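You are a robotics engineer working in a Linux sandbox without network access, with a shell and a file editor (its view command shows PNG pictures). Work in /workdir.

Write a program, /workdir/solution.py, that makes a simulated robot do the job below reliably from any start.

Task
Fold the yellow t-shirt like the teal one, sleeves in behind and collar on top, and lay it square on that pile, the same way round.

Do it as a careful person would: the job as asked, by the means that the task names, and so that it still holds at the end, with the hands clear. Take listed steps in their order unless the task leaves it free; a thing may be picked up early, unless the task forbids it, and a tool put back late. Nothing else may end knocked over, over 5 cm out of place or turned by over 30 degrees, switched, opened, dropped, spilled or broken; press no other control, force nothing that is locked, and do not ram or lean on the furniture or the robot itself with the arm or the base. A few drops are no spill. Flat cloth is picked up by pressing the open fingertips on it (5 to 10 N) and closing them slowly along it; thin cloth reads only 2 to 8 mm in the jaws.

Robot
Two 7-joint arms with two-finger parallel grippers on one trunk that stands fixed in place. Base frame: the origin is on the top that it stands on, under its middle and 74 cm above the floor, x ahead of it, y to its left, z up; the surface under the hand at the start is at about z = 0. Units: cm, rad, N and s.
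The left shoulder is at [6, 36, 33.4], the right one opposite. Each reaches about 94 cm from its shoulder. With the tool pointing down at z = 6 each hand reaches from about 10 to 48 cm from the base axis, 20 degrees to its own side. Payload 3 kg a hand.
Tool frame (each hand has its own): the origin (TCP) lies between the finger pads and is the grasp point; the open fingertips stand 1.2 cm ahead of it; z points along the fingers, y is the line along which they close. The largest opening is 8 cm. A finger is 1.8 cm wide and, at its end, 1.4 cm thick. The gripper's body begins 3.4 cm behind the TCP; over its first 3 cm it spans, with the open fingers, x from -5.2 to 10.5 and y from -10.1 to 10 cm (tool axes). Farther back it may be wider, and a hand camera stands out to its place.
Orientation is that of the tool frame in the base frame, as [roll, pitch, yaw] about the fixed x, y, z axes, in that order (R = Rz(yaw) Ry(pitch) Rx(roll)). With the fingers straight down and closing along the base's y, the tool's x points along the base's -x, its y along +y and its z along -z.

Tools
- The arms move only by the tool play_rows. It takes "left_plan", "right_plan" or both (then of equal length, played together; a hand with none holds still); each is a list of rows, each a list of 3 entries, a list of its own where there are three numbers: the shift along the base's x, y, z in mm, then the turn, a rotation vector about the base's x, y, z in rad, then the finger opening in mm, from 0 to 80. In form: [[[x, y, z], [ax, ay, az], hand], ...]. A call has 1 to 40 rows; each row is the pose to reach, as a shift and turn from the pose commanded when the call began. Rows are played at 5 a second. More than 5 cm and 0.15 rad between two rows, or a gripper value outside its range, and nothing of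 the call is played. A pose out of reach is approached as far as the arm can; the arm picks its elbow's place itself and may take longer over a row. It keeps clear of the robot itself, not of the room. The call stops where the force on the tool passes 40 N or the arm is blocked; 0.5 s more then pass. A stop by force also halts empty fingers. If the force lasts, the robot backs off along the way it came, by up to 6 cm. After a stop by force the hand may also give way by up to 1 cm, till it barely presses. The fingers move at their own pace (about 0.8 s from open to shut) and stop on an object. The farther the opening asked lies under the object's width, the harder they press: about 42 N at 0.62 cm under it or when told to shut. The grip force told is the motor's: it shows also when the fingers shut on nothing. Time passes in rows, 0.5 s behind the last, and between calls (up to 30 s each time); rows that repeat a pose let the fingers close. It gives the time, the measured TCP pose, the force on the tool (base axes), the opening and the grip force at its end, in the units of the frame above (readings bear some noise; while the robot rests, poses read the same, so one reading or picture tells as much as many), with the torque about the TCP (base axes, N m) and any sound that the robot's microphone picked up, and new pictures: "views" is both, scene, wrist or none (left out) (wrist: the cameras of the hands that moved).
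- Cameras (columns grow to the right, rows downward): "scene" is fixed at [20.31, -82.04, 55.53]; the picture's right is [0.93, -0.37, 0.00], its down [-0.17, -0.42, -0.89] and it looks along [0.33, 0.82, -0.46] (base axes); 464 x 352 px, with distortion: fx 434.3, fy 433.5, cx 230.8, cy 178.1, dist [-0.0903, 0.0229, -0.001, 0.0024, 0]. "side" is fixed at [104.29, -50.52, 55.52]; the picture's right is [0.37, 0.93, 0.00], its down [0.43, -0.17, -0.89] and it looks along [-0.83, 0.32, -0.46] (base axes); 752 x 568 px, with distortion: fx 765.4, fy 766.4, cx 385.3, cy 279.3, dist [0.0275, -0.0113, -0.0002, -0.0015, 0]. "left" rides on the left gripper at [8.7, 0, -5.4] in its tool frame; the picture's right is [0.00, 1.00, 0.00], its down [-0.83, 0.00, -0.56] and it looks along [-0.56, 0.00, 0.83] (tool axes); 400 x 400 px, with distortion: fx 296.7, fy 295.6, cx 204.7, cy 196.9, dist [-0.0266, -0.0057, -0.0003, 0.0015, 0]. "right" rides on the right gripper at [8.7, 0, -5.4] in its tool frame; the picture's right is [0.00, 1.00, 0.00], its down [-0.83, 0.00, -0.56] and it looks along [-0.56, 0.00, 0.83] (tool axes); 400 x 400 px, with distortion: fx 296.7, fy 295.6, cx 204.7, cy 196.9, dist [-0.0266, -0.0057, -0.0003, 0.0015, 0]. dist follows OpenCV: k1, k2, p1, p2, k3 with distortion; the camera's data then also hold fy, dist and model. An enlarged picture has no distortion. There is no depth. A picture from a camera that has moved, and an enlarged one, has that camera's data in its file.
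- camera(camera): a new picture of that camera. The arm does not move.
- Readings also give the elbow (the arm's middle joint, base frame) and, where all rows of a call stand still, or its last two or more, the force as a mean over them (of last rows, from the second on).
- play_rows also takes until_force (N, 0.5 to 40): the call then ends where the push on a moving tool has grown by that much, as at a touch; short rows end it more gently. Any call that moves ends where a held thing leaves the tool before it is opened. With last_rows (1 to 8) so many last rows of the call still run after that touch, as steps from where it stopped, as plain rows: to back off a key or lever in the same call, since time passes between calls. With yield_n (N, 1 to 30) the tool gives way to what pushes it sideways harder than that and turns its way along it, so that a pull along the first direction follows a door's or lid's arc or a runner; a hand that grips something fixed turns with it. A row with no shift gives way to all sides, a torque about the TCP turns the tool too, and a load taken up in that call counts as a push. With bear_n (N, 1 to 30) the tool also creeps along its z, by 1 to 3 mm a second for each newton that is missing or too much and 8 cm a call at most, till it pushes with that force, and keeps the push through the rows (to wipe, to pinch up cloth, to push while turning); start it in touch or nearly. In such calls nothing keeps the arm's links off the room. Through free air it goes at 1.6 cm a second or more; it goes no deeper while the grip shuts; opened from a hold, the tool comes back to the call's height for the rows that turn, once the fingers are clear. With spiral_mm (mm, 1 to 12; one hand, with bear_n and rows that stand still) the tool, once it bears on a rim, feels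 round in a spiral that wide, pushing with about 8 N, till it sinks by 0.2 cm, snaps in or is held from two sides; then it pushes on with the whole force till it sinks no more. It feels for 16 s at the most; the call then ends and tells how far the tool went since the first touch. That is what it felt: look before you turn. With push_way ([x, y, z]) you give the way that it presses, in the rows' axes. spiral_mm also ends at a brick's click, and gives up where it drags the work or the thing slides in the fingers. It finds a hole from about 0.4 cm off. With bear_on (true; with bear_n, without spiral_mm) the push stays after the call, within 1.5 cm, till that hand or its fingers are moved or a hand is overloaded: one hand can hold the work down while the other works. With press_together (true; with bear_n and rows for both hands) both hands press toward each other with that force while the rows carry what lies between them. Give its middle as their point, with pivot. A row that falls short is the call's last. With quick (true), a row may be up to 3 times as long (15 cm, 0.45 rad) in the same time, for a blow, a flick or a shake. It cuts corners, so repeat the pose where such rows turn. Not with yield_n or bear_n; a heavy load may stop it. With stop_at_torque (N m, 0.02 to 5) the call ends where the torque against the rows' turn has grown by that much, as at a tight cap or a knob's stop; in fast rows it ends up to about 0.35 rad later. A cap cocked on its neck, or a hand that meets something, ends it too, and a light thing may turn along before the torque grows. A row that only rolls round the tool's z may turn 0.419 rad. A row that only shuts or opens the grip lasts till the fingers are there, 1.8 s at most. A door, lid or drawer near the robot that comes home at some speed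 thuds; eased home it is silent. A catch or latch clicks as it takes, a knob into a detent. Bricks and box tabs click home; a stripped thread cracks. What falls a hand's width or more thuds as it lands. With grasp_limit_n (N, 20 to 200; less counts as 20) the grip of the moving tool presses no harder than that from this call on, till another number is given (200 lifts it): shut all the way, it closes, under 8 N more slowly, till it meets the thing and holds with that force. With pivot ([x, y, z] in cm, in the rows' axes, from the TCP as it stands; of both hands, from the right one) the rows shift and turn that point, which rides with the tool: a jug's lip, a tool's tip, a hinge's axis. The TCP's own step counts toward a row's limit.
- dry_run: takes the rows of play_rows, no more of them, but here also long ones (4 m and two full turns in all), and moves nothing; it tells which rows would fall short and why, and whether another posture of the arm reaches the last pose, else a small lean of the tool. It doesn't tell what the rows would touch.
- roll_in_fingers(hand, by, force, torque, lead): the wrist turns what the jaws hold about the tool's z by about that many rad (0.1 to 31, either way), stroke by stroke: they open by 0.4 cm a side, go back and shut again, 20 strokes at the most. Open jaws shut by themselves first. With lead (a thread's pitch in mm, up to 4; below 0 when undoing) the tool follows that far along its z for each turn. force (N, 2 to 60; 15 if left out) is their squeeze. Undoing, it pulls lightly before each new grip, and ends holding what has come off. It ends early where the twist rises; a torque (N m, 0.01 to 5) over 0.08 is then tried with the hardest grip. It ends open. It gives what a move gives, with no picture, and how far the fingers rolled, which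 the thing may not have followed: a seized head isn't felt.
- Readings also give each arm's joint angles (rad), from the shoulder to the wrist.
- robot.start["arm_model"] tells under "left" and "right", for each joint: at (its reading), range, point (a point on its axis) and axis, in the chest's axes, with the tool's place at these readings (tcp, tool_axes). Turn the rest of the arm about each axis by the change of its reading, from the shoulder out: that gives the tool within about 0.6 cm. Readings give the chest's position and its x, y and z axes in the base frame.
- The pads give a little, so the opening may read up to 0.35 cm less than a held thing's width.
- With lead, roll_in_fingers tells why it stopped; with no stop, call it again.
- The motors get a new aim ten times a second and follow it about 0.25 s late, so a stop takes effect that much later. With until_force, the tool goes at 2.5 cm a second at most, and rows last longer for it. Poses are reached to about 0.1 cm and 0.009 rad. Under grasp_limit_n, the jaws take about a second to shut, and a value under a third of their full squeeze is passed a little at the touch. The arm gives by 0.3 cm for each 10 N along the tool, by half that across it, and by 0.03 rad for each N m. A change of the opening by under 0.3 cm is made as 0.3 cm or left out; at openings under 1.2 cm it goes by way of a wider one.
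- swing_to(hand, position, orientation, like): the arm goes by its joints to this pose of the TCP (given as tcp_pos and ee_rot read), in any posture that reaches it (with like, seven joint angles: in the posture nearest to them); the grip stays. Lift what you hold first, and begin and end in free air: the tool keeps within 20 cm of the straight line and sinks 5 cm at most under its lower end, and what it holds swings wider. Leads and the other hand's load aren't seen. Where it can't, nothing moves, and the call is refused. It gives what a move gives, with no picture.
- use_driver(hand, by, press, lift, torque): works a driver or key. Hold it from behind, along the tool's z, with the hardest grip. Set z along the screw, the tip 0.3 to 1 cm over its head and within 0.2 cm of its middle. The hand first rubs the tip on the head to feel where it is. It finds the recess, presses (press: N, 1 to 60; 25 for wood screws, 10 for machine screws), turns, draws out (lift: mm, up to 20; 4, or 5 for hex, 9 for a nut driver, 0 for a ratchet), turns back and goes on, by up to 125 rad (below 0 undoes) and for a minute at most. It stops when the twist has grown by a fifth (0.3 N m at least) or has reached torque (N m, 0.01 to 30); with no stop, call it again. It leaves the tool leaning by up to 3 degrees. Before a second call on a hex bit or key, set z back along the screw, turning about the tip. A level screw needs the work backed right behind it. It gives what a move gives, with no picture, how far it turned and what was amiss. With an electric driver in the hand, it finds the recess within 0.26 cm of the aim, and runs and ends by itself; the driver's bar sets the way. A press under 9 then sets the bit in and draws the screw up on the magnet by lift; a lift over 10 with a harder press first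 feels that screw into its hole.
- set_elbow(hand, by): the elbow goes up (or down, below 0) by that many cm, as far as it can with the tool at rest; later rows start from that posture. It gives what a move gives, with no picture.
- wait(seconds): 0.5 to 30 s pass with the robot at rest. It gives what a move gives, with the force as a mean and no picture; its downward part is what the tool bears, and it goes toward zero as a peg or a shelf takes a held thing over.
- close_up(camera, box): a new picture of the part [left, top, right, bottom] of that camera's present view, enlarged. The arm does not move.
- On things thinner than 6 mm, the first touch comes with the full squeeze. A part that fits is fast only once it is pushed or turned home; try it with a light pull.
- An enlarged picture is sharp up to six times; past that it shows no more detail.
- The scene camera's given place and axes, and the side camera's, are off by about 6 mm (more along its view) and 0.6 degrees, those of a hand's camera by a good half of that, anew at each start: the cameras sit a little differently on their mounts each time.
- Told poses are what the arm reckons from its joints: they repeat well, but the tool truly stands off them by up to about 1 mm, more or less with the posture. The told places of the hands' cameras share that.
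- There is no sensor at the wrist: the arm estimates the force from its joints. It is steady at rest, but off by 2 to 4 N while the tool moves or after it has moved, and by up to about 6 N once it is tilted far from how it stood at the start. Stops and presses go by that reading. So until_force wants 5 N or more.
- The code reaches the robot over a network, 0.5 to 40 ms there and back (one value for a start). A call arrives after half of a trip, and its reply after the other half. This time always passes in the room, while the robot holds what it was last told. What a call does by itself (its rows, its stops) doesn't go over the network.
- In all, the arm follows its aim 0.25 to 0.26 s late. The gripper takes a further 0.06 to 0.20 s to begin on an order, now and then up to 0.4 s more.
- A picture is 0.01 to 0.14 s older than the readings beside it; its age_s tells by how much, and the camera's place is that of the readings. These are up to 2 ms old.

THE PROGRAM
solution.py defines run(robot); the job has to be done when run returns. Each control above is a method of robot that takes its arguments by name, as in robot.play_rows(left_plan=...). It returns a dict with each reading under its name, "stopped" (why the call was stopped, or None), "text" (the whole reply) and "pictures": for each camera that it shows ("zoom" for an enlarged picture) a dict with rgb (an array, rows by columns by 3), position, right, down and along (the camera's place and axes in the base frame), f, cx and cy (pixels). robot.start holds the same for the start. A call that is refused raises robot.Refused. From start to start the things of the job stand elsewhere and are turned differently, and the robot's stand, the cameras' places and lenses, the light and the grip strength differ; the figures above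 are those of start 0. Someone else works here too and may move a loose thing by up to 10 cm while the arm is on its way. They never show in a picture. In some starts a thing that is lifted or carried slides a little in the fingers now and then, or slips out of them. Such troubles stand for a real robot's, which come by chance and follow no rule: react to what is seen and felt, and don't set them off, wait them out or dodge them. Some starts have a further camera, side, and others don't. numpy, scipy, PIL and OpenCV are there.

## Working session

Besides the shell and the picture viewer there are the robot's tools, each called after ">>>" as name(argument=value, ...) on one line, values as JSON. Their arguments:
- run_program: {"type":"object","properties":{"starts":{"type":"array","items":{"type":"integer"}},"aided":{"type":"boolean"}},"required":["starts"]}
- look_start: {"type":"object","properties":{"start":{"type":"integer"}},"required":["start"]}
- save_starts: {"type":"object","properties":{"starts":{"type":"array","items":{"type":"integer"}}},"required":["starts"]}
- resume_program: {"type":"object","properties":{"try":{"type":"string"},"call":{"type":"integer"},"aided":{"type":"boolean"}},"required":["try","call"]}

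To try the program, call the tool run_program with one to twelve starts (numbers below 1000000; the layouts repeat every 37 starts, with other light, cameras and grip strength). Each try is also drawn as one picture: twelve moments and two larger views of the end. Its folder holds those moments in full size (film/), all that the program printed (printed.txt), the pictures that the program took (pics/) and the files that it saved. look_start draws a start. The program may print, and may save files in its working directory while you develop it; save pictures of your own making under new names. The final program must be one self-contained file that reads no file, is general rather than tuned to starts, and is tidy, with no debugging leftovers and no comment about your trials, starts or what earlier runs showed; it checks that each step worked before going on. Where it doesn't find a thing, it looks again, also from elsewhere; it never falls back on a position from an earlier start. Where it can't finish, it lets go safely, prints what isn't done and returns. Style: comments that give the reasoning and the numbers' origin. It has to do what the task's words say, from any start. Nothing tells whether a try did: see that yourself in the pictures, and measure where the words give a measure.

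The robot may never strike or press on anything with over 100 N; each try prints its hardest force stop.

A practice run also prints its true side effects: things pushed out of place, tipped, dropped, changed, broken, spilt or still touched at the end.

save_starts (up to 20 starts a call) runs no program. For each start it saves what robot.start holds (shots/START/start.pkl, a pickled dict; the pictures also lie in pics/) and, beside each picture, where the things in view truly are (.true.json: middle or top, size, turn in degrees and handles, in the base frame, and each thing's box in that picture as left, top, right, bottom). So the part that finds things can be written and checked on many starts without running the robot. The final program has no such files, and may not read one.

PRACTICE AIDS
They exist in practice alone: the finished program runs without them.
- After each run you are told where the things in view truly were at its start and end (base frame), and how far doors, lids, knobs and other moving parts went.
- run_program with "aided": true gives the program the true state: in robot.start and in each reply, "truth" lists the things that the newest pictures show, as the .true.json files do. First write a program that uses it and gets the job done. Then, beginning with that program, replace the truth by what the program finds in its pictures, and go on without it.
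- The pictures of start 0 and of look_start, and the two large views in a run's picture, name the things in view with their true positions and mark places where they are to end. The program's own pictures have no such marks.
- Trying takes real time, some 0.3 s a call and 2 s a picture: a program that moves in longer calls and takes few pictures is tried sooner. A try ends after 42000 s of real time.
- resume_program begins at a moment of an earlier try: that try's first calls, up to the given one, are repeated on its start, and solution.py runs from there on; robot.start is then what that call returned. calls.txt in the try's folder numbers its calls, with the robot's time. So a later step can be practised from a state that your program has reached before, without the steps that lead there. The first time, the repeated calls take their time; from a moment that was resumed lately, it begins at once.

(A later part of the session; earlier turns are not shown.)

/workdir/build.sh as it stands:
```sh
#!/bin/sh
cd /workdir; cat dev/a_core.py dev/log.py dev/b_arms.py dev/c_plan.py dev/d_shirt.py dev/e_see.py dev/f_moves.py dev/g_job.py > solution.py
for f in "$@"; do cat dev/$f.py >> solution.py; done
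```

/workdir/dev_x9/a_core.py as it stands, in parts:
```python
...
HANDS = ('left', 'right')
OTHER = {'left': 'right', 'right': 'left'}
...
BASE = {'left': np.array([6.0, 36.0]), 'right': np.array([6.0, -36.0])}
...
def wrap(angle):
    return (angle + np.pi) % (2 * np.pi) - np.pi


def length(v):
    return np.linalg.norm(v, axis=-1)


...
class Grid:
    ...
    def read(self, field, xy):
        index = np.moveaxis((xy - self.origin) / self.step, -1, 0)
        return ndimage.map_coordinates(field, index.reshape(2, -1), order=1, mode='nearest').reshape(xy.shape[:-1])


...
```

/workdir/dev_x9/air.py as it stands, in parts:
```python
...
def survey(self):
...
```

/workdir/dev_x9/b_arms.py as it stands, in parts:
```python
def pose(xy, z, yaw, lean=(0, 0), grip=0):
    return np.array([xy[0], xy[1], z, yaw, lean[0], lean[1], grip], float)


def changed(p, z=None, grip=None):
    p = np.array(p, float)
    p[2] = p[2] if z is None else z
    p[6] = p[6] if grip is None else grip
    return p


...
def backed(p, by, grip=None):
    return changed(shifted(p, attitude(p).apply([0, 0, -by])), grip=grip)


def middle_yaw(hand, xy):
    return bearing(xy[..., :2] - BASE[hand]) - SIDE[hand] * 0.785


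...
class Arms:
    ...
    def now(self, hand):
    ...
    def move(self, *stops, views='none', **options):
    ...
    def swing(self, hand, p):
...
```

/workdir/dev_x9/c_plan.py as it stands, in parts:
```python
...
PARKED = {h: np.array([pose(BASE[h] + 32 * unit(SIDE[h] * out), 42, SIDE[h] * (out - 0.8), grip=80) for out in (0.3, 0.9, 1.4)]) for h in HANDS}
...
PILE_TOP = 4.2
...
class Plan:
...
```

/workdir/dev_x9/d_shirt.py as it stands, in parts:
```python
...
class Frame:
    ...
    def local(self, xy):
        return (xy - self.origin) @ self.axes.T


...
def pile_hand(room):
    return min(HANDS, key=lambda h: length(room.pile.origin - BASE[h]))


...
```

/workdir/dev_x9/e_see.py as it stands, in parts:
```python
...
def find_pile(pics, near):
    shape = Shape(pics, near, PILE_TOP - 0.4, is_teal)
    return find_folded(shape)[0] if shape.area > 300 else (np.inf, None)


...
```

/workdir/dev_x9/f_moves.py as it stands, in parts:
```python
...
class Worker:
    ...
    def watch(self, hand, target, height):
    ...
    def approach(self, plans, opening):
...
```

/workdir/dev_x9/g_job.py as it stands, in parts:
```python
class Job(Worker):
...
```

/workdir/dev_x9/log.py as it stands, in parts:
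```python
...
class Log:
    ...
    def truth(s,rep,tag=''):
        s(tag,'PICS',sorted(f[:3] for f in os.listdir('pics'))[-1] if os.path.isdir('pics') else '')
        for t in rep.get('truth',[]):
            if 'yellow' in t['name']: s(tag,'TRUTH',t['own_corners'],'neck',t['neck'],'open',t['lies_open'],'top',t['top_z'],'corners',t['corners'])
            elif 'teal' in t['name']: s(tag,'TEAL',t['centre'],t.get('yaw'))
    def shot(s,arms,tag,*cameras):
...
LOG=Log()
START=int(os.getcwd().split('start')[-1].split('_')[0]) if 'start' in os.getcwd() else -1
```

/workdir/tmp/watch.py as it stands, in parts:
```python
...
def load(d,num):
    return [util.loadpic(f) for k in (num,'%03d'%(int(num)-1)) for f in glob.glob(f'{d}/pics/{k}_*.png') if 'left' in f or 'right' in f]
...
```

```bash
cd /workdir
cat tmp/t62.py | head -40; python - <<'E'
import json,glob
f=sorted(glob.glob('shots/9/pics/*.true.json'))[0]
print(json.dumps(json.load(open(f)))[:2500])
E
cat tmp/widths.py; cat dev/air.py dev/dry.py; cat tmp/mock.py
```

```text
import sys,glob,numpy as np
sys.path.insert(0,'/workdir/tmp')
src=''.join(open(f'/workdir/dev/{f}.py').read() for f in ('a_core','b_arms','c_plan','d_shirt','e_see'))
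LOG=lambda *a:None
exec(src)
import watch
for d in sys.argv[1:]:
    for tag,num,tr in watch.entries(d,'LOOK (open|side)'):
        pics=watch.load(d,num); c=np.array(tr)[:,:2].mean(0)
        sh=Shape(pics,c,0.5); tops=find_tops(sh)
        corners=[c for c in sh.corners() if c.flaw < 0.8 and sh.area > 550 and all(length(c.apex - top(CUFF)) > 11 for _, top in tops)]
        fl=[(round(f,2),int(c.sign),h.local(c.origin).round(1).tolist()) for f,c,h in find_flat_sides(sh,corners)]
        hem=[1 for a,b in itertools.permutations(corners,2) for frame in [Frame(b.apex, bearing(a.apex - b.apex) + np.pi / 2)] if abs(length(a.apex - b.apex) - 32) < 3.5 and all(frame.axes[1] @ sum(c.edges) > 0.7 and abs(c.edges @ frame.axes[0]).max() > 0.95 for c in (a, b))]
        sho=None
        for _,top in tops[:1]:
            top = Frame(top.origin, top.angle); xs = np.arange(12.5, 7, -0.5); seam = np.interp(xs, *HALF_OUTLINE[:8].T)
            sho = [(xs[(sh.inside(top(np.c_[way * (xs + 1), seam - 1.8])) > 0.3) & (sh.extent(top, 1, way * xs, 1) < seam + 2.5)] * way)[:1].tolist() for way in (1, -1)]
        print(d[-7:],num,'tops',[(round(f,2),t.sign) for f,t in tops],'flat',str(fl).replace('np.float64',''),'hem',len(hem),'sho',sho)
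{"time_s": 0.0, "things": [{"name": "yellow t-shirt", "centre": [45.4, -25.2, 2.8], "corners": [[55.2, -30.7, 1.1], [54.1, -16.1, 0.7], [36.2, -21.2, 3.8], [34.8, -30.9, 1.3]], "top_z": 7.3, "own_corners": [[41.4, -30.5, 0.2], [50.6, -30.9, 0.2], [54.2, -29.1, 0.1], [36.1, -26.4, 0.1]], "lies_open": 0.2, "neck": [50.9, -16.7, 0.2], "box": [-3, -12, 165, 114]}, {"name": "folded teal t-shirt", "centre": [32.4, -50.9, 3.1], "size": [18.9, 22.9, 2.1], "yaw": -46.0, "tilt": 0, "foot_top_z": [2.1, 4.2]}, {"name": "folded white t-shirt", "centre": [32.2, -50.9, 1.0], "size": [18.9, 22.9, 2.1], "yaw": -49.0, "tilt": 0, "foot_top_z": [-0.2, 2.2]}]}
import sys,re
for d in sys.argv[1:]:
    L=open(d+'/log.txt').read().split('\n'); print('==',d)
    for i,l in enumerate(L):
        if 'bear_n' in l and l.startswith('m'):
            w=re.findall(r'([lr]):\[([^\]]*)\] F\[[^\]]*\] w([\d.]+)',l)
            nxt=[x for x in L[i+1:i+4] if re.match('SIDE|END|WIDE|SETB|TRANS|SLIDE',x)]
            m=[x for x in L[i+1:i+9] if x.startswith('m')][:1]
            w2=re.findall(r' w([\d.]+)',m[0]) if m else ''
            pic=[x for x in L[i+1:i+12] if x.startswith('HANG PICS')][:1]
            print(l.split()[1],' '.join(f'{h}[{p}] {x}' for h,p,x in w),'->',w2,(nxt or [''])[0][:70],pic)


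# ---- practice only: a virtual shirt, to test the arms' motions without waking the cloth ----
import sys
def _stack():
    fr=sys._getframe(1); names={}
    while fr: names.setdefault(fr.f_code.co_name,fr.f_locals); fr=fr.f_back
    return names
class Virtual:
    poly=None; red=None; n=0; job=None
def _pic(arms,h):
    p=arms.now(h); M=attitude(p).as_matrix(); room=Virtual.job.room
    c=dict(position=p[:3]+M@[8.7,0,-5.4],right=M@[0,1,0],down=M@[-.829,0,-.56],along=M@[-.56,0,.829],f=296.7,cx=200,cy=200)
    v,u=np.indices((400,400)); d=c['along']+((u-c['cx'])/c['f'])[...,None]*c['right']+((v-c['cy'])/c['f'])[...,None]*c['down']
    im=np.zeros((400,400,3),np.uint8); im[:]=(90,120,95)
    def fill(poly,z,col,where=None):
        Q=(c['position']+d*((z-c['position'][2])/np.minimum(d[...,2:],-1e-3)))[...,:2]
        m=np.zeros((1000,1000),np.uint8); cv2.fillPoly(m,[np.int32(np.round((np.array(poly)+90)*5*8))],1,shift=3)
        q=((Q+90)*5).astype(np.float32); hit=cv2.remap(m,q[...,0],q[...,1],cv2.INTER_NEAREST)>0
        if where: hit&=where(Q)
        im[hit]=col
    fill(room.pile(PILE_OUTLINE),3.8,(40,120,125))
    for poly,col in ((Virtual.poly,(190,160,50)),(Virtual.red,(200,40,30))):
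        if poly is not None:
            fill(poly,0.6,col,lambda Q:room.off_pile(Q)>-0.5); fill(poly,4.7,col,lambda Q:room.off_pile(Q)<1)
    return dict(c,rgb=im)
_picture,_release,_width,_survey=Arms.picture,Worker.release,Arms.width,Job.survey
def picture(self,camera):
    if Virtual.poly is None: return _picture(self,camera)
    LOG.last={}; names=_stack()
    if 'shake_out' in names and 'watch' in names:
        Virtual.poly,Virtual.red=names['shake_out']['frame']([(-5,0),(5,2),(4,30),(-4,30)]),None
    return _pic(self,camera)
def release(self,hands,opening=32):
    _release(self,hands,opening); names=_stack(); H=HALF_OUTLINE; V=Virtual
    if 'recover' in names or V.poly is None: return
    red=[(-3,-12),(3,-12),(3,-18),(-3,-18)]; V.red=None
    if 'shake_out' in names:
        site=names['shake_out']['site']; f=site.frame; V.n+=1; short=site.lay.pinches[0,1]+12.9; V.up=START%2==0
        if START%3==0 and V.n==1: V.poly=f([(-16,-30+short),(16,-30+short),(16,-14),(23,1),(-23,1),(-16,-14)])
        else:
            pts=np.r_[H[6:0:-1],H[:10]*[-1,1]]-[4,-27]; pts=np.c_[pts@[0.785,0.62],short-pts@[-0.62,0.785]]
            V.poly=f(np.r_[[(24.5,1),(24.5,-3)],pts[1:],[(-24.5,-1),(-24.5,1)]])
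            if V.up: V.red=f([(3,-10),(7,-10),(7,-6),(3,-6)])
    elif 'lay_by_end' in names:
        l=names['lay_by_end']; F=l['site'].frame; V.up=V.up!=l['flips']; V.poly=F(mirrored(H))
        if V.up: V.red=F(red)
    elif 'lay_on_side' in names:
        F=self.berth; V.poly=F(np.r_[H*[-1,1],[(9.1,-43),(9.1,-2.2)],H[4::-1]]); V.up=not names['lay_on_side']['last']
        if V.up: V.red=F(red)
    elif 'fold_far_side' in names:
        V.poly=names['fold_far_side']['frame'](mirrored(np.r_[H[:5],[(9.1,-2.2),(9.1,-43)]]))
    elif 'fold_in_half' in names:
        f=names['fold_in_half']['frame']; V.poly=Frame(f([0,-11.3]),f.angle)(PILE_OUTLINE)
    elif 'transfer' in names: V.poly=self.room.pile(PILE_OUTLINE+[0,names['transfer']['short']])
    elif 'square_up' in names: V.poly=self.room.pile(PILE_OUTLINE)
def survey(self):
    if Virtual.poly is not None: return Shape(self.look(self.centre),self.centre,0.5)
    shape=_survey(self); Virtual.job=self
    if hasattr(self.arms.robot,'mock'): Virtual.poly=shape.outline; return shape
    c=shape.points.mean(0); h=min(HANDS,key=lambda h:length(c-BASE[h])); room=self.room
    self.swing({OTHER[h]:PARKED[OTHER[h]][0]}); yaw=middle_yaw(h,c)
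    self.arms.swing(h,pose(c,20,yaw)); self.arms.move({h:pose(c,6,yaw,grip=80)},{h:pose(c,2.5,yaw,grip=80),'speed':8},{h:pose(c,2.5,yaw)})
    k=np.argmin(room.edges-c@room.ways.T+100*((room.ways@(c-BASE[h]))<0)+100*(room.ways@(room.pile.origin-c)>15)); out=c+room.ways[k]*(room.edges[k]-c@room.ways[k]+20)
    self.arms.move({h:pose(c,30,yaw)},{h:pose(out,30,yaw)},{h:pose(out,30,yaw,grip=80)}); self.arms.reading=self.arms.robot.wait(seconds=1)
    LOG('DROPPED'); Virtual.poly=shape.outline
    return shape
Arms.picture,Worker.release,Job.survey=picture,release,survey
Arms.width=lambda self,h:max(_width(self,h),0.3)
Shape.change=lambda *a:0
Log.shot=lambda *a:None


# ---- practice only: swings and dry runs alone (after air) ----
def survey(self):
    if Virtual.poly is not None: return Shape(self.look(self.centre),self.centre,0.5)
    shape=_survey(self); Virtual.job=self; Virtual.poly=shape.outline
    return shape
def take(self,shape,plans,opening=30,thickness=0):
    if not plans: raise NoWay('no place')
    names=list(_stack()); LOG('TAKE',names[1:4])
    plan,hover,stops=self.approach(plans,opening)
    if 'shake_out' in names and not self.holding: self.holding|=set(plan.pinching); self.swing(stops[-1])
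    return stops[1:],plan.note
def _release(self,hands,opening=32): self.holding=set()
Job.survey=survey; Worker.take=take; Worker.move=lambda *a,**k:None
Worker.carry_and_lay=lambda self,*a,**k:(self.release(HANDS),[])[1]
Worker.look=lambda self,target:[_fake(self,target)]
def _fake(self,target):
    class A:
        def now(s,h): return camera_pose(np.array([*target,70.0]),target+[0.01,0])
    LOG.last={}
    return _pic(A(),'left')
_run=run
def run(robot):
    global STARTS
    STARTS=[-1,-2,-3]+list(range(37)); _run(robot)
import sys,os,pickle,time,numpy as np,cv2
from scipy.spatial.transform import Rotation as R
sys.path.insert(0,'/workdir')
L=pickle.load(open('/workdir/tmp/layouts.pkl','rb')); L[25].update(ways=L[26]['ways'],edges=L[26]['edges'])
class Refused(Exception): pass
class Mock:
    Refused=Refused; mock=True
    def __init__(s,n,sol):
        s.sol=sol; d=pickle.load(open(f'/workdir/shots/{n%37}/start.pkl','rb')); s.l=L[n%37]; s.t=0
        s.e=s.l['edges'].copy()
        if n%37==21: s.e[2]=5
        elif s.l['pile'][1]<0: s.e[1]=120-s.e[3]
        else: s.e[2]=120-s.e[0]
        s.p={h:np.array(d[h+'_tcp_pos']) for h in('left','right')}; s.r={h:R.from_euler('xyz',d[h+'_ee_rot']) for h in s.p}; s.w={h:8.0 for h in s.p}
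        s.poly=np.array(s.l['heap']['corners'])[:,:2]; s.start=d
    def pic(s,h):
        M=s.r[h].as_matrix(); c=dict(position=s.p[h]+M@[8.7,0,-5.4],right=M@[0,1,0],down=M@[-.829,0,-.56],along=M@[-.56,0,.829],f=296.7,cx=200,cy=200)
        v,u=np.indices((400,400)); d=c['along']+((u-c['cx'])/c['f'])[...,None]*c['right']+((v-c['cy'])/c['f'])[...,None]*c['down']
        P=(c['position']+d*(-c['position'][2]/np.minimum(d[...,2:],-1e-3)))[...,:2]
        im=np.zeros((400,400,3),np.uint8); im[:]=(120,100,80); im[(P@s.l['ways'].T<s.e).all(-1)]=(90,120,95)
        def fill(poly,z,col):
            Q=(c['position']+d*((z-c['position'][2])/np.minimum(d[...,2:],-1e-3)))[...,:2]
            m=np.zeros((1600,1600),np.uint8); cv2.fillPoly(m,[np.int32(np.round((np.array(poly)+80)*10))],1)
            q=((Q+80)*10).astype(np.float32); im[cv2.remap(m,q[...,0],q[...,1],cv2.INTER_NEAREST)>0]=col
        fill(s.sol.Frame(s.l['pile'],s.l['collar'])(s.sol.PILE_OUTLINE),4,(40,120,125)); fill(s.poly,0.3,(190,160,50))
        return dict(c,rgb=im)
    def reply(s,cams=()):
        o=dict(time_s=s.t,stopped=None,text='',pictures={h:s.pic(h) for h in cams})
        for h in s.p: o.update({h+'_tcp_pos':s.p[h].round(2).tolist(),h+'_ee_rot':s.r[h].as_euler('xyz').tolist(),h+'_width':s.w[h],h+'_force':[0,0,0],h+'_elbow':[0,0,0]})
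        return o
    def dry_run(s,**k):
        assert all(len(v)<=40 for v in k.values()); return dict(text='every row is in reach')
    def camera(s,camera): return s.reply([camera])
    def wait(s,seconds): s.t+=seconds; return s.reply()
    def swing_to(s,hand,position,orientation,like): s.p[hand]=np.array(position); s.r[hand]=R.from_euler('xyz',orientation); s.t+=2; return s.reply()
    def play_rows(s,views=None,**k):
        hs=[h for h in s.p if h+'_plan' in k]
        for h in hs:
            rows=k[h+'_plan']; assert 1<=len(rows)<=40
            last=(np.zeros(3),R.identity())
            for a,b,g in rows:
                a=np.array(a)/10; b=R.from_rotvec(b); assert 0<=g<=80
                assert np.linalg.norm(a-last[0])<=5 and (b*last[1].inv()).magnitude()<=0.15,('row',a-last[0],(b*last[1].inv()).magnitude())
                last=(a,b)
            s.p[h]=s.p[h]+a; s.r[h]=b*s.r[h]; s.w[h]=max(g/10,0.4)
            if 'bear_n' in k: s.p[h][2]-=0.3
        s.t+=len(rows)*0.2+0.5+(2.5 if 'bear_n' in k else 0)
        return s.reply(hs if views in('wrist','both') else ())
def go(n):
    d=f'/workdir/tmp/mock/x_start{n}'; os.makedirs(d,exist_ok=True); os.chdir(d)
    if os.path.exists('log.txt'): os.remove('log.txt')
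    sys.modules.pop('solution',None); import solution
    m=Mock(n,solution); t=time.time(); solution.run(m); print(n,'sim',round(m.t),'cpu',round(time.time()-t,1))
if __name__=='__main__':
    for n in sys.argv[1:]: go(int(n))
```

```bash
cd /workdir && ls runs | tr '\n' ' '; for d in runs/017_start0 runs/017_start35 runs/017_start12; do echo == $d; cut -c1-260 $d/log.txt | tail -22; done; python - <<'E'
import pickle,numpy as np
L=pickle.load(open('/workdir/tmp/layouts.pkl','rb'))
for n,l in sorted(L.items()):
    c=l['collar']; ax=np.array([[np.sin(c),-np.cos(c)],[np.cos(c),np.sin(c)]]); p=np.array(l['pile'][:2])
    loc=lambda q:((np.array(q)-p)@ax.T).round(0)
    corners=p+np.array([(a*9.45,b*11.45) for a in(1,-1) for b in(1,-1)])@ax
    print(n,p.round(0),round(np.degrees(c)),'rb',loc((6,-36)),'lb',loc((6,36)),'post',loc((0,0)),'edges',(l['edges']-(corners@l['ways'].T).max(0)).round(0),'heap',loc(l['heap']['centre'][:2]))
E
```

```text
002_start1 004_start0 005_start0 005_start11 005_start19 005_start7 006_start1 006_start10 006_start13 006_start2 006_start21 006_start3 006_start31 006_start4 006_start5 006_start6 006_start8 006_start9 007_start132 007_start21 007_start58 007_start95 008_start0 008_start11 008_start12 008_start14 008_start15 008_start17 008_start18 008_start19 008_start3 008_start4 008_start7 008_start9 009_start132 009_start169 009_start206 009_start21 009_start58 009_start95 010_start0 010_start11 010_start12 010_start14 010_start17 010_start21 010_start26 010_start3 010_start31 010_start4 010_start7 010_start9 011_start0 011_start11 011_start12 011_start13 011_start14 011_start2 011_start21 011_start31 011_start4 011_start5 011_start7 011_start9 012_start0 012_start11 012_start12 012_start13 012_start14 012_start2 012_start21 012_start31 012_start4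 012_start5 012_start7 012_start9 013_start0 014_start4 015_start0 015_start1 015_start10 015_start13 015_start16 015_start2 015_start23 015_start3 015_start34 015_start5 015_start6 015_start8 016_start0 016_start1 016_start11 016_start12 016_start15 016_start21 016_start3 016_start30 016_start4 016_start5 016_start8 016_start9 017_start0 017_start12 017_start13 017_start14 017_start18 017_start19 017_start2 017_start35 018_start0 018_start1 018_start11 018_start15 018_start2 018_start21 018_start3 018_start30 018_start34 018_start35 018_start5 018_start8 019_start0 019_start1 019_start11 019_start12 019_start15 019_start21 019_start3 019_start30 019_start4 019_start5 019_start8 019_start9 == runs/017_start0
   dry right stop 0 of 4 [17.7, -59.5, 15.2, 0.8, 0.0, 0.0] ["the arm would meet the robot's body; short by 3.7 cm and 0.0 rad"]
   dry right stop 0 of 4 [17.7, -59.5, 15.2, 0.8, 0.0, 0.0] ["the arm would meet the robot's body; short by 3.7 cm and 0.0 rad"]
   dry right stop 0 of 4 [17.7, -59.5, 15.2, 0.8, 0.0, 0.0] ["the arm would meet the robot's body; short by 3.7 cm and 0.0 rad"]
   dry right stop 0 of 4 [17.7, -59.5, 15.2, 0.8, 0.0, 0.0] ["the arm would meet the robot's body; short by 3.7 cm and 0.0 rad"]
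   dry right stop 0 of 4 [17.7, -59.5, 15.2, 0.8, 0.0, 0.0] ["the arm would meet the robot's body; short by 3.7 cm and 0.0 rad"]
   dry right stop 0 of 4 [17.7, -59.5, 15.2, 0.8, 0.0, 0.0] ["the arm would meet the robot's body; short by 3.7 cm and 0.0 rad"]
   dry right stop 0 of 4 [17.7, -59.5, 15.2, 0.8, 0.0, 0.0] ["the arm would meet the robot's body; short by 3.7 cm and 0.0 rad"]
   dry right stop 0 of 4 [17.7, -59.5, 15.2, 0.8, 0.0, 0.0] ["the arm would meet the robot's body; short by 3.7 cm and 0.0 rad"]
   dry right stop 0 of 4 [17.7, -59.5, 15.2, 0.8, 0.0, 0.0] ["the arm would meet the robot's body; short by 3.7 cm and 0.0 rad"]
   dry right stop 0 of 4 [17.7, -59.5, 15.2, 0.8, 0.0, 0.0] ["the arm would meet the robot's body; short by 3.7 cm and 0.0 rad"]
   dry right stop 0 of 4 [17.7, -59.5, 15.2, 0.8, 0.0, 0.0] ["the arm would meet the robot's body; short by 3.7 cm and 0.0 rad"]
FAILED Traceback (most recent call last):
  File "solution.py", line 1192, in run
    push(job, by, [(0, 0)] if START % 2 == 0 else [(0, 0), (0, -0.15), (0, -0.3)])
    ~~~~^^^^^^^^^^^^^^^^^^^^^^^^^^^^^^^^^^^^^^^^^^^^^^^^^^^^^^^^^^^^^^^^^^^^^^^^^^
  File "solution.py", line 1164, in push
    plan, hover, stops = job.approach(plans, 80)
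                         ~~~~~~~~~~~~^^^^^^^^^^^
  File "solution.py", line 844, in approach
    raise NoWay('the arms have no way for the next step')
<run_path>.NoWay: the arms have no way for the next step

== runs/017_start35
   clash ['right'] stop 2
   clash ['right'] stop 2
   clash ['right'] stop 2
   clash ['right'] stop 2
   clash ['right'] stop 2
   clash ['right'] stop 2
   clash ['right'] stop 2
   clash ['right'] stop 2
   clash ['right'] stop 2
   clash ['right'] stop 2
   clash ['right'] stop 2
FAILED Traceback (most recent call last):
  File "solution.py", line 1193, in run
    push(job, -by, [(-0.5, 0)], (0,))
    ~~~~^^^^^^^^^^^^^^^^^^^^^^^^^^^^^
  File "solution.py", line 1164, in push
    plan, hover, stops = job.approach(plans, 80)
                         ~~~~~~~~~~~~^^^^^^^^^^^
  File "solution.py", line 844, in approach
    raise NoWay('the arms have no way for the next step')
<run_path>.NoWay: the arms have no way for the next step

== runs/017_start12
   clash ['right'] stop 2
   clash ['right'] stop 2
   clash ['right'] stop 2
   clash ['right'] stop 2
   clash ['right'] stop 2
   clash ['right'] stop 2
   clash ['right'] stop 2
   clash ['right'] stop 2
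   clash ['right'] stop 2
   clash ['right'] stop 2
   clash ['right'] stop 2
FAILED Traceback (most recent call last):
  File "solution.py", line 1193, in run
    push(job, -by, [(-0.5, 0)], (0,))
    ~~~~^^^^^^^^^^^^^^^^^^^^^^^^^^^^^
  File "solution.py", line 1164, in push
    plan, hover, stops = job.approach(plans, 80)
                         ~~~~~~~~~~~~^^^^^^^^^^^
  File "solution.py", line 844, in approach
    raise NoWay('the arms have no way for the next step')
<run_path>.NoWay: the arms have no way for the next step

0 [ 27. -48.] 43 rb [-23.  -8.] lb [-76.  41.] post [-53.  12.] edges [43. 82.  3. 14.] heap [-4. 30.]
1 [50. 17.] 143 rb [-69.   3.] lb [-12.  46.] post [-44.  30.] edges [ 9. 37. 88.  4.] heap [-2. 27.]
2 [44. 11.] 133 rb [-59.  -9.] lb [-10.  44.] post [-39.  22.] edges [10. 40. 92.  5.] heap [ 0. 27.]
3 [ 34. -52.] 42 rb [-31. -10.] lb [-84.  38.] post [-61.  10.] edges [41. 93.  5.  7.] heap [-7. 28.]
4 [ 26. -46.] 46 rb [-22.  -6.] lb [-72.  45.] post [-51.  15.] edges [42. 94.  5.  7.] heap [-12.  29.]
5 [58. 30.] 140 rb [-84.  -3.] lb [-29.  43.] post [-60.  25.] edges [10. 41. 94.  3.] heap [-3. 30.]
6 [58. 32.] 138 rb [-85.  -6.] lb [-32.  42.] post [-63.  22.] edges [ 8. 41. 87.  3.] heap [-4. 31.]
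7 [ 29. -46.] 49 rb [-24.  -7.] lb [-71.  47.] post [-52.  16.] edges [40. 85.  5. 15.] heap [ 0. 26.]
8 [47. 14.] 141 rb [-65.  -0.] lb [-9. 45.] post [-41.  27.] edges [14. 40. 85.  3.] heap [ 6. 29.]
9 [ 32. -51.] 44 rb [-29.  -9.] lb [-81.  41.] post [-59.  12.] edges [40. 95.  5.  8.] heap [-9. 27.]
10 [52. 27.] 145 rb [-78.   2.] lb [-19.  43.] post [-52.  28.] edges [15. 40. 83.  3.] heap [11. 27.]
11 [ 26. -44.] 44 rb [-20.  -8.] lb [-71.  42.] post [-50.  12.] edges [41. 91.  4.  9.] heap [-3. 28.]
12 [ 28. -55.] 45 rb [-29.  -3.] lb [-80.  48.] post [-59.  19.] edges [42. 67.  5. 15.] heap [-0. 30.]
13 [46. 11.] 139 rb [-62.  -1.] lb [-7. 46.] post [-38.  27.] edges [12. 44. 88.  3.] heap [ 8. 27.]
14 [ 29. -48.] 48 rb [-25.  -6.] lb [-73.  48.] post [-54.  17.] edges [42. 93.  4.  3.] heap [-8. 32.]
15 [ 31. -57.] 53 rb [-33.   2.] lb [-76.  59.] post [-59.  27.] edges [40. 80.  4.  9.] heap [-1. 27.]
16 [48. 17.] 136 rb [-67.  -6.] lb [-16.  44.] post [-46.  23.] edges [12. 39. 83.  6.] heap [-2. 27.]
17 [ 26. -44.] 48 rb [-20.  -7.] lb [-69.  47.] post [-49.  16.] edges [41. 93.  4.  8.] heap [-5. 30.]
18 [ 26. -44.] 47 rb [-20.  -8.] lb [-69.  45.] post [-49.  15.] edges [40. 89.  4.  9.] heap [-8. 30.]
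19 [ 27. -46.] 45 rb [-22.  -7.] lb [-73.  43.] post [-52.  14.] edges [42. 95.  3.  7.] heap [-4. 30.]
20 [ 26. -46.] 45 rb [-21.  -7.] lb [-72.  44.] post [-50.  14.] edges [41. 83.  5. 17.] heap [ 3. 31.]
21 [48. 27.] 184 rb [-60.  47.] lb [12. 42.] post [-23.  50.] edges [ 5.  8. 37. 90.] heap [-11.  28.]
22 [ 27. -46.] 47 rb [-22.  -7.] lb [-71.  45.] post [-51.  15.] edges [42. 91.  4.  7.] heap [ 2. 27.]
23 [49. 18.] 142 rb [-69.   1.] lb [-12.  45.] post [-44.  28.] edges [10. 39. 52.  5.] heap [ 4. 23.]
24 [ 27. -48.] 49 rb [-23.  -5.] lb [-71.  49.] post [-51.  18.] edges [41. 59.  2.  5.] heap [-9. 31.]
25 [ 35. -52.] 50 rb [-32.  -6.] lb [-79.  49.] post [-60.  18.] edges [97. 49.  5. -6.] heap [-2. 25.]
26 [ 34. -54.] 45 rb [-32.  -7.] lb [-83.  44.] post [-62.  14.] edges [42. 92.  1.  7.] heap [-8. 30.]
27 [ 28. -49.] 47 rb [-25.  -6.] lb [-74.  47.] post [-54.  17.] edges [42. 80.  2. 13.] heap [-2. 31.]
28 [ 29. -49.] 52 rb [-26.  -4.] lb [-71.  53.] post [-53.  21.] edges [43. 84.  1. 11.] heap [-2. 30.]
29 [ 29. -47.] 53 rb [-25.  -5.] lb [-68.  53.] post [-51.  20.] edges [39. 81.  5. 14.] heap [ 5. 25.]
30 [ 24. -51.] 43 rb [-23.  -3.] lb [-76.  46.] post [-54.  17.] edges [41. 85.  2.  9.] heap [-6. 27.]
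31 [ 24. -49.] 51 rb [-22.  -1.] lb [-68.  55.] post [-50.  23.] edges [40. 86.  3. 13.] heap [-6. 27.]
32 [ 28. -47.] 41 rb [-23.  -9.] lb [-77.  38.] post [-54.  10.] edges [42. 58.  5.  5.] heap [-4. 28.]
33 [ 29. -47.] 51 rb [-25.  -6.] lb [-70.  50.] post [-52.  19.] edges [42. 84.  4. 14.] heap [-0. 28.]
34 [44. 18.] 139 rb [-66.  -7.] lb [-12.  41.] post [-43.  21.] edges [14. 39. 82.  3.] heap [ 4. 27.]
35 [ 23. -51.] 47 rb [-23.  -0.] lb [-72.  52.] post [-51.  22.] edges [43. 87.  2. 12.] heap [-4. 28.]
36 [ 26. -45.] 48 rb [-21.  -7.] lb [-69.  47.] post [-50.  16.] edges [41. 68.  5.  9.] heap [-7. 26.]
```

```bash
cd /workdir && python - <<'E'
import re
s=open('dev/log.py').read()
s=s.replace("""            elif 'teal' in t['name']: s(tag,'TEAL',t['centre'],t.get('yaw'))""","""            elif 'teal' in t['name'] or 'white' in t['name']: s(tag,'TEAL' if 'teal' in t['name'] else 'TEALW',t['centre'],t.get('yaw'))""")
open('dev/log.py','w').write(s)
E
cat > dev/x10.py <<'E'


def drop_heap(job, shape):
    c=shape.points.mean(0); h=min(HANDS,key=lambda h:length(c-BASE[h])); room=job.room; a=job.arms
    job.swing({OTHER[h]:PARKED[OTHER[h]][0]}); yaw=middle_yaw(h,c)
    a.swing(h,pose(c,20,yaw)); a.move({h:pose(c,6,yaw,grip=80)},{h:pose(c,2.5,yaw,grip=80),'speed':8},{h:pose(c,2.5,yaw)})
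    k=np.argmin(room.edges-c@room.ways.T+100*((room.ways@(c-BASE[h]))<0)+100*(room.ways@(room.pile.origin-c)>15)); out=c+room.ways[k]*(room.edges[k]-c@room.ways[k]+20)
    a.move({h:pose(c,30,yaw)},{h:pose(out,30,yaw)},{h:pose(out,30,yaw,grip=80)})


def measure(job, expect, tag):
    flaw, pile = find_pile(job.watch(pile_hand(job.room), expect, 46), expect)
    LOG.truth(LOG.last, tag)
    LOG('pile', flaw, 'moved', job.room.pile.local(pile.origin), 'turned', np.degrees(wrap(pile.angle - job.room.pile.angle)), 'at', pile.origin, np.degrees(pile.angle))
    job.room.pile = pile


def draw(job, by, force, speed):
    room = job.room; hand = pile_hand(room); a = job.arms
    plans = [Plan(room, {hand: np.c_[room.pile([(x, y, PILE_TOP + 1.2), (x + by[0], y + by[1], PILE_TOP + 1.2)]), [room.pile.angle] * 2]}, [hand], 0.05 * (abs(x) + abs(y)), (x, y),
                  (0, 1.57, -1.57, np.pi), 0, [(0, 0)]) for x, y in ((0, 0), (0, 3), (2.5, 2))]
    plan, hover, stops = job.approach(plans, 80)
    start, end = (changed(s[hand], grip=80) for s in stops)
    LOG('DRAW', by, force, plan.note, 'yaw', np.degrees(wrap(start[3] - room.pile.angle)))
    a.move(hover, {hand: backed(start, 2.5)}, {hand: backed(start, 0.4), 'speed': 6})
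    start, end = backed(start, 0.4), backed(end, 0.4)
    a.move({hand: start}, {hand: start}, {hand: end, 'speed': speed}, bear_n=force, push_way=[0, 0, -1])
    a.move({hand: backed(a.now(hand), 10)})
    measure(job, room.pile(by), 'DRAWN')


def push(job, home, lean, speed):
    room = job.room; hand = pile_hand(room); a = job.arms
    z = 0.5 + 0.9 * np.sin(lean) + 1.2 * np.cos(lean)
    track = np.array([(*room.pile([0, 11.45 + 3]), z, room.pile.angle), (*room.pile([0, 11.45 + 0.7]), z, room.pile.angle), (*home([0, 11.45 + 0.7]), z, home.angle)])
    headroom, room.headroom = room.headroom, lambda poses: 9 + 0 * poses[..., 0]
    plan, hover, stops = job.approach([Plan(room, {hand: track}, [hand], 0, None, (0,), 0, [(-lean, 0)])], 80)
    stops = [{hand: changed(s[hand], grip=80)} for s in stops]
    LOG('PUSH', lean)
    a.move(hover, {hand: backed(stops[0][hand], 2.5)}, dict(stops[0], speed=6), views='wrist')
    a.move(dict(stops[1], speed=5), dict(stops[2], speed=speed), views='both')
    a.move({hand: backed(a.now(hand), 10)})
    room.headroom = headroom
    measure(job, home.origin, 'PUSHED')


def run(robot):
    try:
        job = Job(robot); shape = job.survey(); a = job.arms
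        drop_heap(job, shape)
        measure(job, job.room.pile.origin, 'FIRST')
        home = job.room.pile
        k = STARTS.index(START)
        for force, speed in (((6, 5), (9, 5), (12, 5), (16, 8))[k % 4], ((12, 10), (16, 5), (6, 10), (9, 10))[k % 4]):
            if home.origin[1] > 0:
                draw(job, np.array([0, 10.0]), force, speed)
                draw(job, job.room.pile.local(home.origin), force, speed)
            else:
                draw(job, np.array([0, 15.0]), force, speed)
                push(job, home, (0.5, 0.65, 0.75)[k % 3], speed)
    except Exception:
        import traceback
        LOG('FAILED', traceback.format_exc()[-900:])


STARTS = [0, 3, 4, 9, 11, 30, 15, 35, 26, 2, 5]
E
./build.sh x10 && python -c "import solution" && rm -f log.txt
```

```text
(no output)
```

>>> run_program(starts=[0,3,4,9,11,30,15,35,26,2,5,9], aided=true)

```text
start 0: the program ran to its end; ended at 28 s after 13 calls; force stops 0; side effects: child tee is still touched; picture: runs/020_start0/film.png
truly, at the start (base frame, cm): yellow t-shirt middle [46.7, -24.5, 2.8], its own corners (two of the hem, then the upper outer ends) [[40.4, -26.3, 0.2], [47.5, -32.2, 0.2], [51.5, -32.9, 0.1], [38.7, -19.8, 0.1]], the middle of its top edge [56.3, -21.0, 0.2], 21% lying open; folded teal t-shirt middle [27.4, -47.6, 3.1], turned -47.0 degrees; folded white t-shirt middle [27.2, -47.6, 1.0], turned -50.0 degrees
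truly, at the end (base frame, cm): yellow t-shirt middle [28.2, -45.5, 33.0], its own corners (two of the hem, then the upper outer ends) [[25.5, -48.6, 30.5], [29.7, -51.9, 36.1], [31.8, -50.0, 24.7], [24.3, -49.4, 22.3]], the middle of its top edge [29.2, -45.0, 21.6], 11% lying open; folded teal t-shirt middle [27.4, -47.6, 3.1], turned -47.0 degrees; folded white t-shirt middle [27.2, -47.6, 1.0], turned -50.0 degrees

start 3: the program ran to its end; ended at 69 s after 38 calls; force stops 0; side effects: child tee on the floor; picture: runs/020_start3/film.png
truly, at the start (base frame, cm): yellow t-shirt middle [49.6, -27.9, 2.8], its own corners (two of the hem, then the upper outer ends) [[44.3, -31.7, 0.2], [52.9, -34.9, 0.2], [57.0, -34.2, 0.1], [40.4, -26.2, 0.1]], the middle of its top edge [57.4, -21.3, 0.2], 21% lying open; folded teal t-shirt middle [33.9, -52.0, 3.1], turned -48.0 degrees; folded white t-shirt middle [33.8, -52.1, 1.0], turned -51.0 degrees
truly, at the end (base frame, cm): yellow t-shirt middle [81.9, -61.1, -71.9], its own corners (two of the hem, then the upper outer ends) [[81.0, -67.9, -73.8], [83.3, -66.7, -69.7], [81.1, -70.1, -73.9], [63.7, -57.7, -73.9]], the middle of its top edge [87.5, -57.4, -73.8], 25% lying open; folded teal t-shirt middle [34.6, -51.3, 3.1], turned -46.0 degrees; folded white t-shirt middle [34.9, -50.9, 1.0], turned -47.0 degrees

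start 4: the program ran to its end; ended at 25 s after 11 calls; force stops 0; side effects: child tee is still touched; picture: runs/020_start4/film.png
truly, at the start (base frame, cm): yellow t-shirt middle [37.7, -17.4, 2.8], its own corners (two of the hem, then the upper outer ends) [[32.4, -21.1, 0.2], [40.9, -24.4, 0.2], [44.9, -23.8, 0.1], [28.6, -15.6, 0.1]], the middle of its top edge [45.6, -11.0, 0.2], 21% lying open; folded teal t-shirt middle [26.1, -46.5, 3.1], turned -44.0 degrees; folded white t-shirt middle [25.8, -46.4, 1.0], turned -47.0 degrees
truly, at the end (base frame, cm): yellow t-shirt middle [28.2, -46.5, 33.0], its own corners (two of the hem, then the upper outer ends) [[23.1, -47.7, 31.5], [24.6, -51.4, 35.7], [23.5, -51.7, 31.7], [23.0, -46.5, 21.7]], the middle of its top edge [29.4, -47.6, 21.5], 11% lying open; folded teal t-shirt middle [26.1, -46.5, 3.1], turned -44.0 degrees; folded white t-shirt middle [25.8, -46.4, 1.0], turned -47.0 degrees

start 9: the program ran to its end; ended at 27 s after 10 calls; force stops 0; side effects: child tee is still touched; picture: runs/020_start9/film.png
truly, at the start (base frame, cm): yellow t-shirt middle [45.4, -25.2, 2.8], its own corners (two of the hem, then the upper outer ends) [[41.4, -30.5, 0.2], [50.6, -30.9, 0.2], [54.2, -29.1, 0.1], [36.1, -26.4, 0.1]], the middle of its top edge [50.9, -16.7, 0.2], 20% lying open; folded teal t-shirt middle [32.4, -50.9, 3.1], turned -46.0 degrees; folded white t-shirt middle [32.2, -50.9, 1.0], turned -49.0 degrees
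truly, at the end (base frame, cm): yellow t-shirt middle [33.3, -48.2, 33.0], its own corners (two of the hem, then the upper outer ends) [[29.1, -52.9, 31.9], [35.3, -52.6, 31.0], [40.9, -50.2, 25.5], [27.4, -56.0, 26.2]], the middle of its top edge [38.2, -43.1, 22.5], 13% lying open; folded teal t-shirt middle [32.4, -50.9, 3.1], turned -46.0 degrees; folded white t-shirt middle [32.2, -50.9, 1.0], turned -49.0 degrees

start 11: the program ran to its end; ended at 53 s after 31 calls; force stops 0; side effects: child tee on the floor; picture: runs/020_start11/film.png
truly, at the start (base frame, cm): yellow t-shirt middle [43.7, -23.0, 2.8], its own corners (two of the hem, then the upper outer ends) [[37.8, -25.9, 0.2], [45.8, -30.4, 0.2], [49.9, -30.4, 0.1], [34.9, -19.8, 0.1]], the middle of its top edge [52.4, -17.8, 0.2], 21% lying open; folded teal t-shirt middle [25.7, -44.3, 3.1], turned -46.0 degrees; folded white t-shirt middle [25.4, -44.3, 1.0], turned -48.0 degrees
truly, at the end (base frame, cm): yellow t-shirt middle [75.6, -57.9, -71.7], its own corners (two of the hem, then the upper outer ends) [[76.8, -69.6, -73.8], [72.6, -65.9, -70.8], [73.8, -65.6, -73.9], [63.9, -58.8, -73.2]], the middle of its top edge [83.8, -55.5, -73.8], 20% lying open; folded teal t-shirt middle [25.7, -44.3, 3.1], turned -46.0 degrees; folded white t-shirt middle [25.4, -44.3, 1.0], turned -48.0 degrees

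start 30: the program ran to its end; ended at 76 s after 38 calls; force stops 0; side effects: child tee on the floor; picture: runs/020_start30/film.png
truly, at the start (base frame, cm): yellow t-shirt middle [39.8, -28.3, 2.8], its own corners (two of the hem, then the upper outer ends) [[35.6, -33.3, 0.2], [44.8, -34.3, 0.2], [48.5, -32.6, 0.1], [30.5, -29.0, 0.1]], the middle of its top edge [45.7, -20.0, 0.2], 21% lying open; folded teal t-shirt middle [24.3, -51.0, 3.1], turned -47.0 degrees; folded white t-shirt middle [24.1, -51.0, 1.0], turned -50.0 degrees
truly, at the end (base frame, cm): yellow t-shirt middle [73.8, -66.2, -72.2], its own corners (two of the hem, then the upper outer ends) [[67.6, -75.3, -73.8], [83.0, -72.8, -73.7], [77.0, -69.3, -73.9], [55.9, -62.0, -73.9]], the middle of its top edge [79.4, -61.4, -73.8], 31% lying open; folded teal t-shirt middle [24.9, -50.9, 3.1], turned -46.0 degrees; folded white t-shirt middle [25.1, -50.3, 1.0], turned -46.0 degrees

start 15: the program ran to its end; ended at 66 s after 38 calls; force stops 0; side effects: child tee on the floor; picture: runs/020_start15/film.png
truly, at the start (base frame, cm): yellow t-shirt middle [46.6, -35.2, 2.8], its own corners (two of the hem, then the upper outer ends) [[40.7, -38.2, 0.2], [48.8, -42.6, 0.2], [52.8, -42.6, 0.1], [37.8, -32.2, 0.1]], the middle of its top edge [55.3, -30.0, 0.2], 20% lying open; folded teal t-shirt middle [31.2, -57.4, 3.1], turned -37.0 degrees; folded white t-shirt middle [30.7, -56.8, 1.0], turned -40.0 degrees
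truly, at the end (base frame, cm): yellow t-shirt middle [79.0, -69.8, -72.0], its own corners (two of the hem, then the upper outer ends) [[74.5, -82.6, -73.6], [75.8, -67.3, -69.8], [83.4, -75.9, -73.9], [61.5, -67.4, -73.9]], the middle of its top edge [85.9, -69.2, -73.8], 28% lying open; folded teal t-shirt middle [31.7, -56.7, 3.1], turned -36.0 degrees; folded white t-shirt middle [31.3, -56.2, 1.0], turned -36.0 degrees

start 35: the program ran to its end; ended at 63 s after 26 calls; force stops 0; side effects: child tee on the floor; picture: runs/020_start35/film.png
truly, at the start (base frame, cm): yellow t-shirt middle [38.8, -27.5, 2.8], its own corners (two of the hem, then the upper outer ends) [[32.6, -29.7, 0.2], [40.0, -35.1, 0.2], [44.1, -35.5, 0.1], [30.4, -23.4, 0.1]], the middle of its top edge [48.1, -23.3, 0.2], 20% lying open; folded teal t-shirt middle [22.8, -51.0, 3.1], turned -43.0 degrees; folded white t-shirt middle [22.4, -50.8, 1.0], turned -45.0 degrees
truly, at the end (base frame, cm): yellow t-shirt middle [69.1, -61.3, -72.2], its own corners (two of the hem, then the upper outer ends) [[62.5, -75.4, -73.8], [69.4, -72.7, -73.6], [66.5, -66.2, -73.9], [54.6, -58.2, -73.7]], the middle of its top edge [77.8, -55.7, -73.8], 28% lying open; folded teal t-shirt middle [22.8, -51.0, 3.1], turned -43.0 degrees; folded white t-shirt middle [22.4, -50.8, 1.0], turned -45.0 degrees

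start 26: the program ran to its end; ended at 29 s after 13 calls; force stops 0; side effects: child tee is still touched; picture: runs/020_start26/film.png
truly, at the start (base frame, cm): yellow t-shirt middle [49.5, -26.8, 2.8], its own corners (two of the hem, then the upper outer ends) [[44.2, -30.6, 0.2], [52.9, -33.7, 0.2], [56.9, -33.0, 0.1], [40.3, -25.2, 0.1]], the middle of its top edge [57.2, -20.1, 0.2], 21% lying open; folded teal t-shirt middle [33.7, -53.5, 3.1], turned -45.0 degrees; folded white t-shirt middle [33.4, -53.5, 1.0], turned -48.0 degrees
truly, at the end (base frame, cm): yellow t-shirt middle [34.9, -51.2, 33.0], its own corners (two of the hem, then the upper outer ends) [[31.6, -54.9, 30.7], [36.7, -56.5, 33.2], [40.6, -54.6, 24.9], [28.6, -58.8, 25.9]], the middle of its top edge [38.5, -49.8, 21.9], 13% lying open; folded teal t-shirt middle [33.7, -53.5, 3.1], turned -45.0 degrees; folded white t-shirt middle [33.4, -53.5, 1.0], turned -48.0 degrees

start 2: the program ran to its end; ended at 58 s after 39 calls; force stops 3, the hardest at 40 N; side effects: child pile was pushed out of place; picture: runs/020_start2/film.png
truly, at the start (base frame, cm): yellow t-shirt middle [25.2, 30.7, 2.8], its own corners (two of the hem, then the upper outer ends) [[27.8, 24.7, 0.2], [32.8, 32.3, 0.2], [33.0, 36.4, 0.1], [21.6, 22.2, 0.1]], the middle of its top edge [20.6, 39.8, 0.2], 21% lying open; folded teal t-shirt middle [43.6, 10.8, 3.1], turned 43.0 degrees; folded white t-shirt middle [43.6, 10.7, 1.0], turned 40.0 degrees
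truly, at the end (base frame, cm): yellow t-shirt middle [25.1, 30.9, 2.8], its own corners (two of the hem, then the upper outer ends) [[27.5, 24.9, 0.2], [32.7, 32.6, 0.2], [32.9, 36.5, 0.1], [21.4, 22.2, 0.1]], the middle of its top edge [20.6, 39.9, 0.2], 20% lying open; folded teal t-shirt middle [38.7, 16.0, 3.1], turned 43.0 degrees; folded white t-shirt middle [38.7, 16.0, 1.0], turned 40.0 degrees

start 5: the program ran to its end; ended at 67 s after 38 calls; force stops 0; side effects: child tee on the floor; picture: runs/020_start5/film.png
truly, at the start (base frame, cm): yellow t-shirt middle [32.6, 47.5, 2.8], its own corners (two of the hem, then the upper outer ends) [[35.8, 41.8, 0.2], [39.9, 50.0, 0.2], [39.6, 54.1, 0.1], [30.0, 38.5, 0.1]], the middle of its top edge [26.9, 55.9, 0.2], 20% lying open; folded teal t-shirt middle [57.5, 30.2, 3.1], turned 50.0 degrees; folded white t-shirt middle [57.1, 29.8, 1.0], turned 47.0 degrees
truly, at the end (base frame, cm): yellow t-shirt middle [69.6, 83.0, -71.9], its own corners (two of the hem, then the upper outer ends) [[76.9, 87.6, -72.3], [77.2, 86.8, -70.9], [69.5, 80.5, -71.9], [73.1, 71.4, -73.7]], the middle of its top edge [64.9, 93.7, -73.7], 21% lying open; folded teal t-shirt middle [53.9, 33.7, 3.1], turned 47.0 degrees; folded white t-shirt middle [56.1, 31.1, 1.0], turned 45.0 degrees
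```

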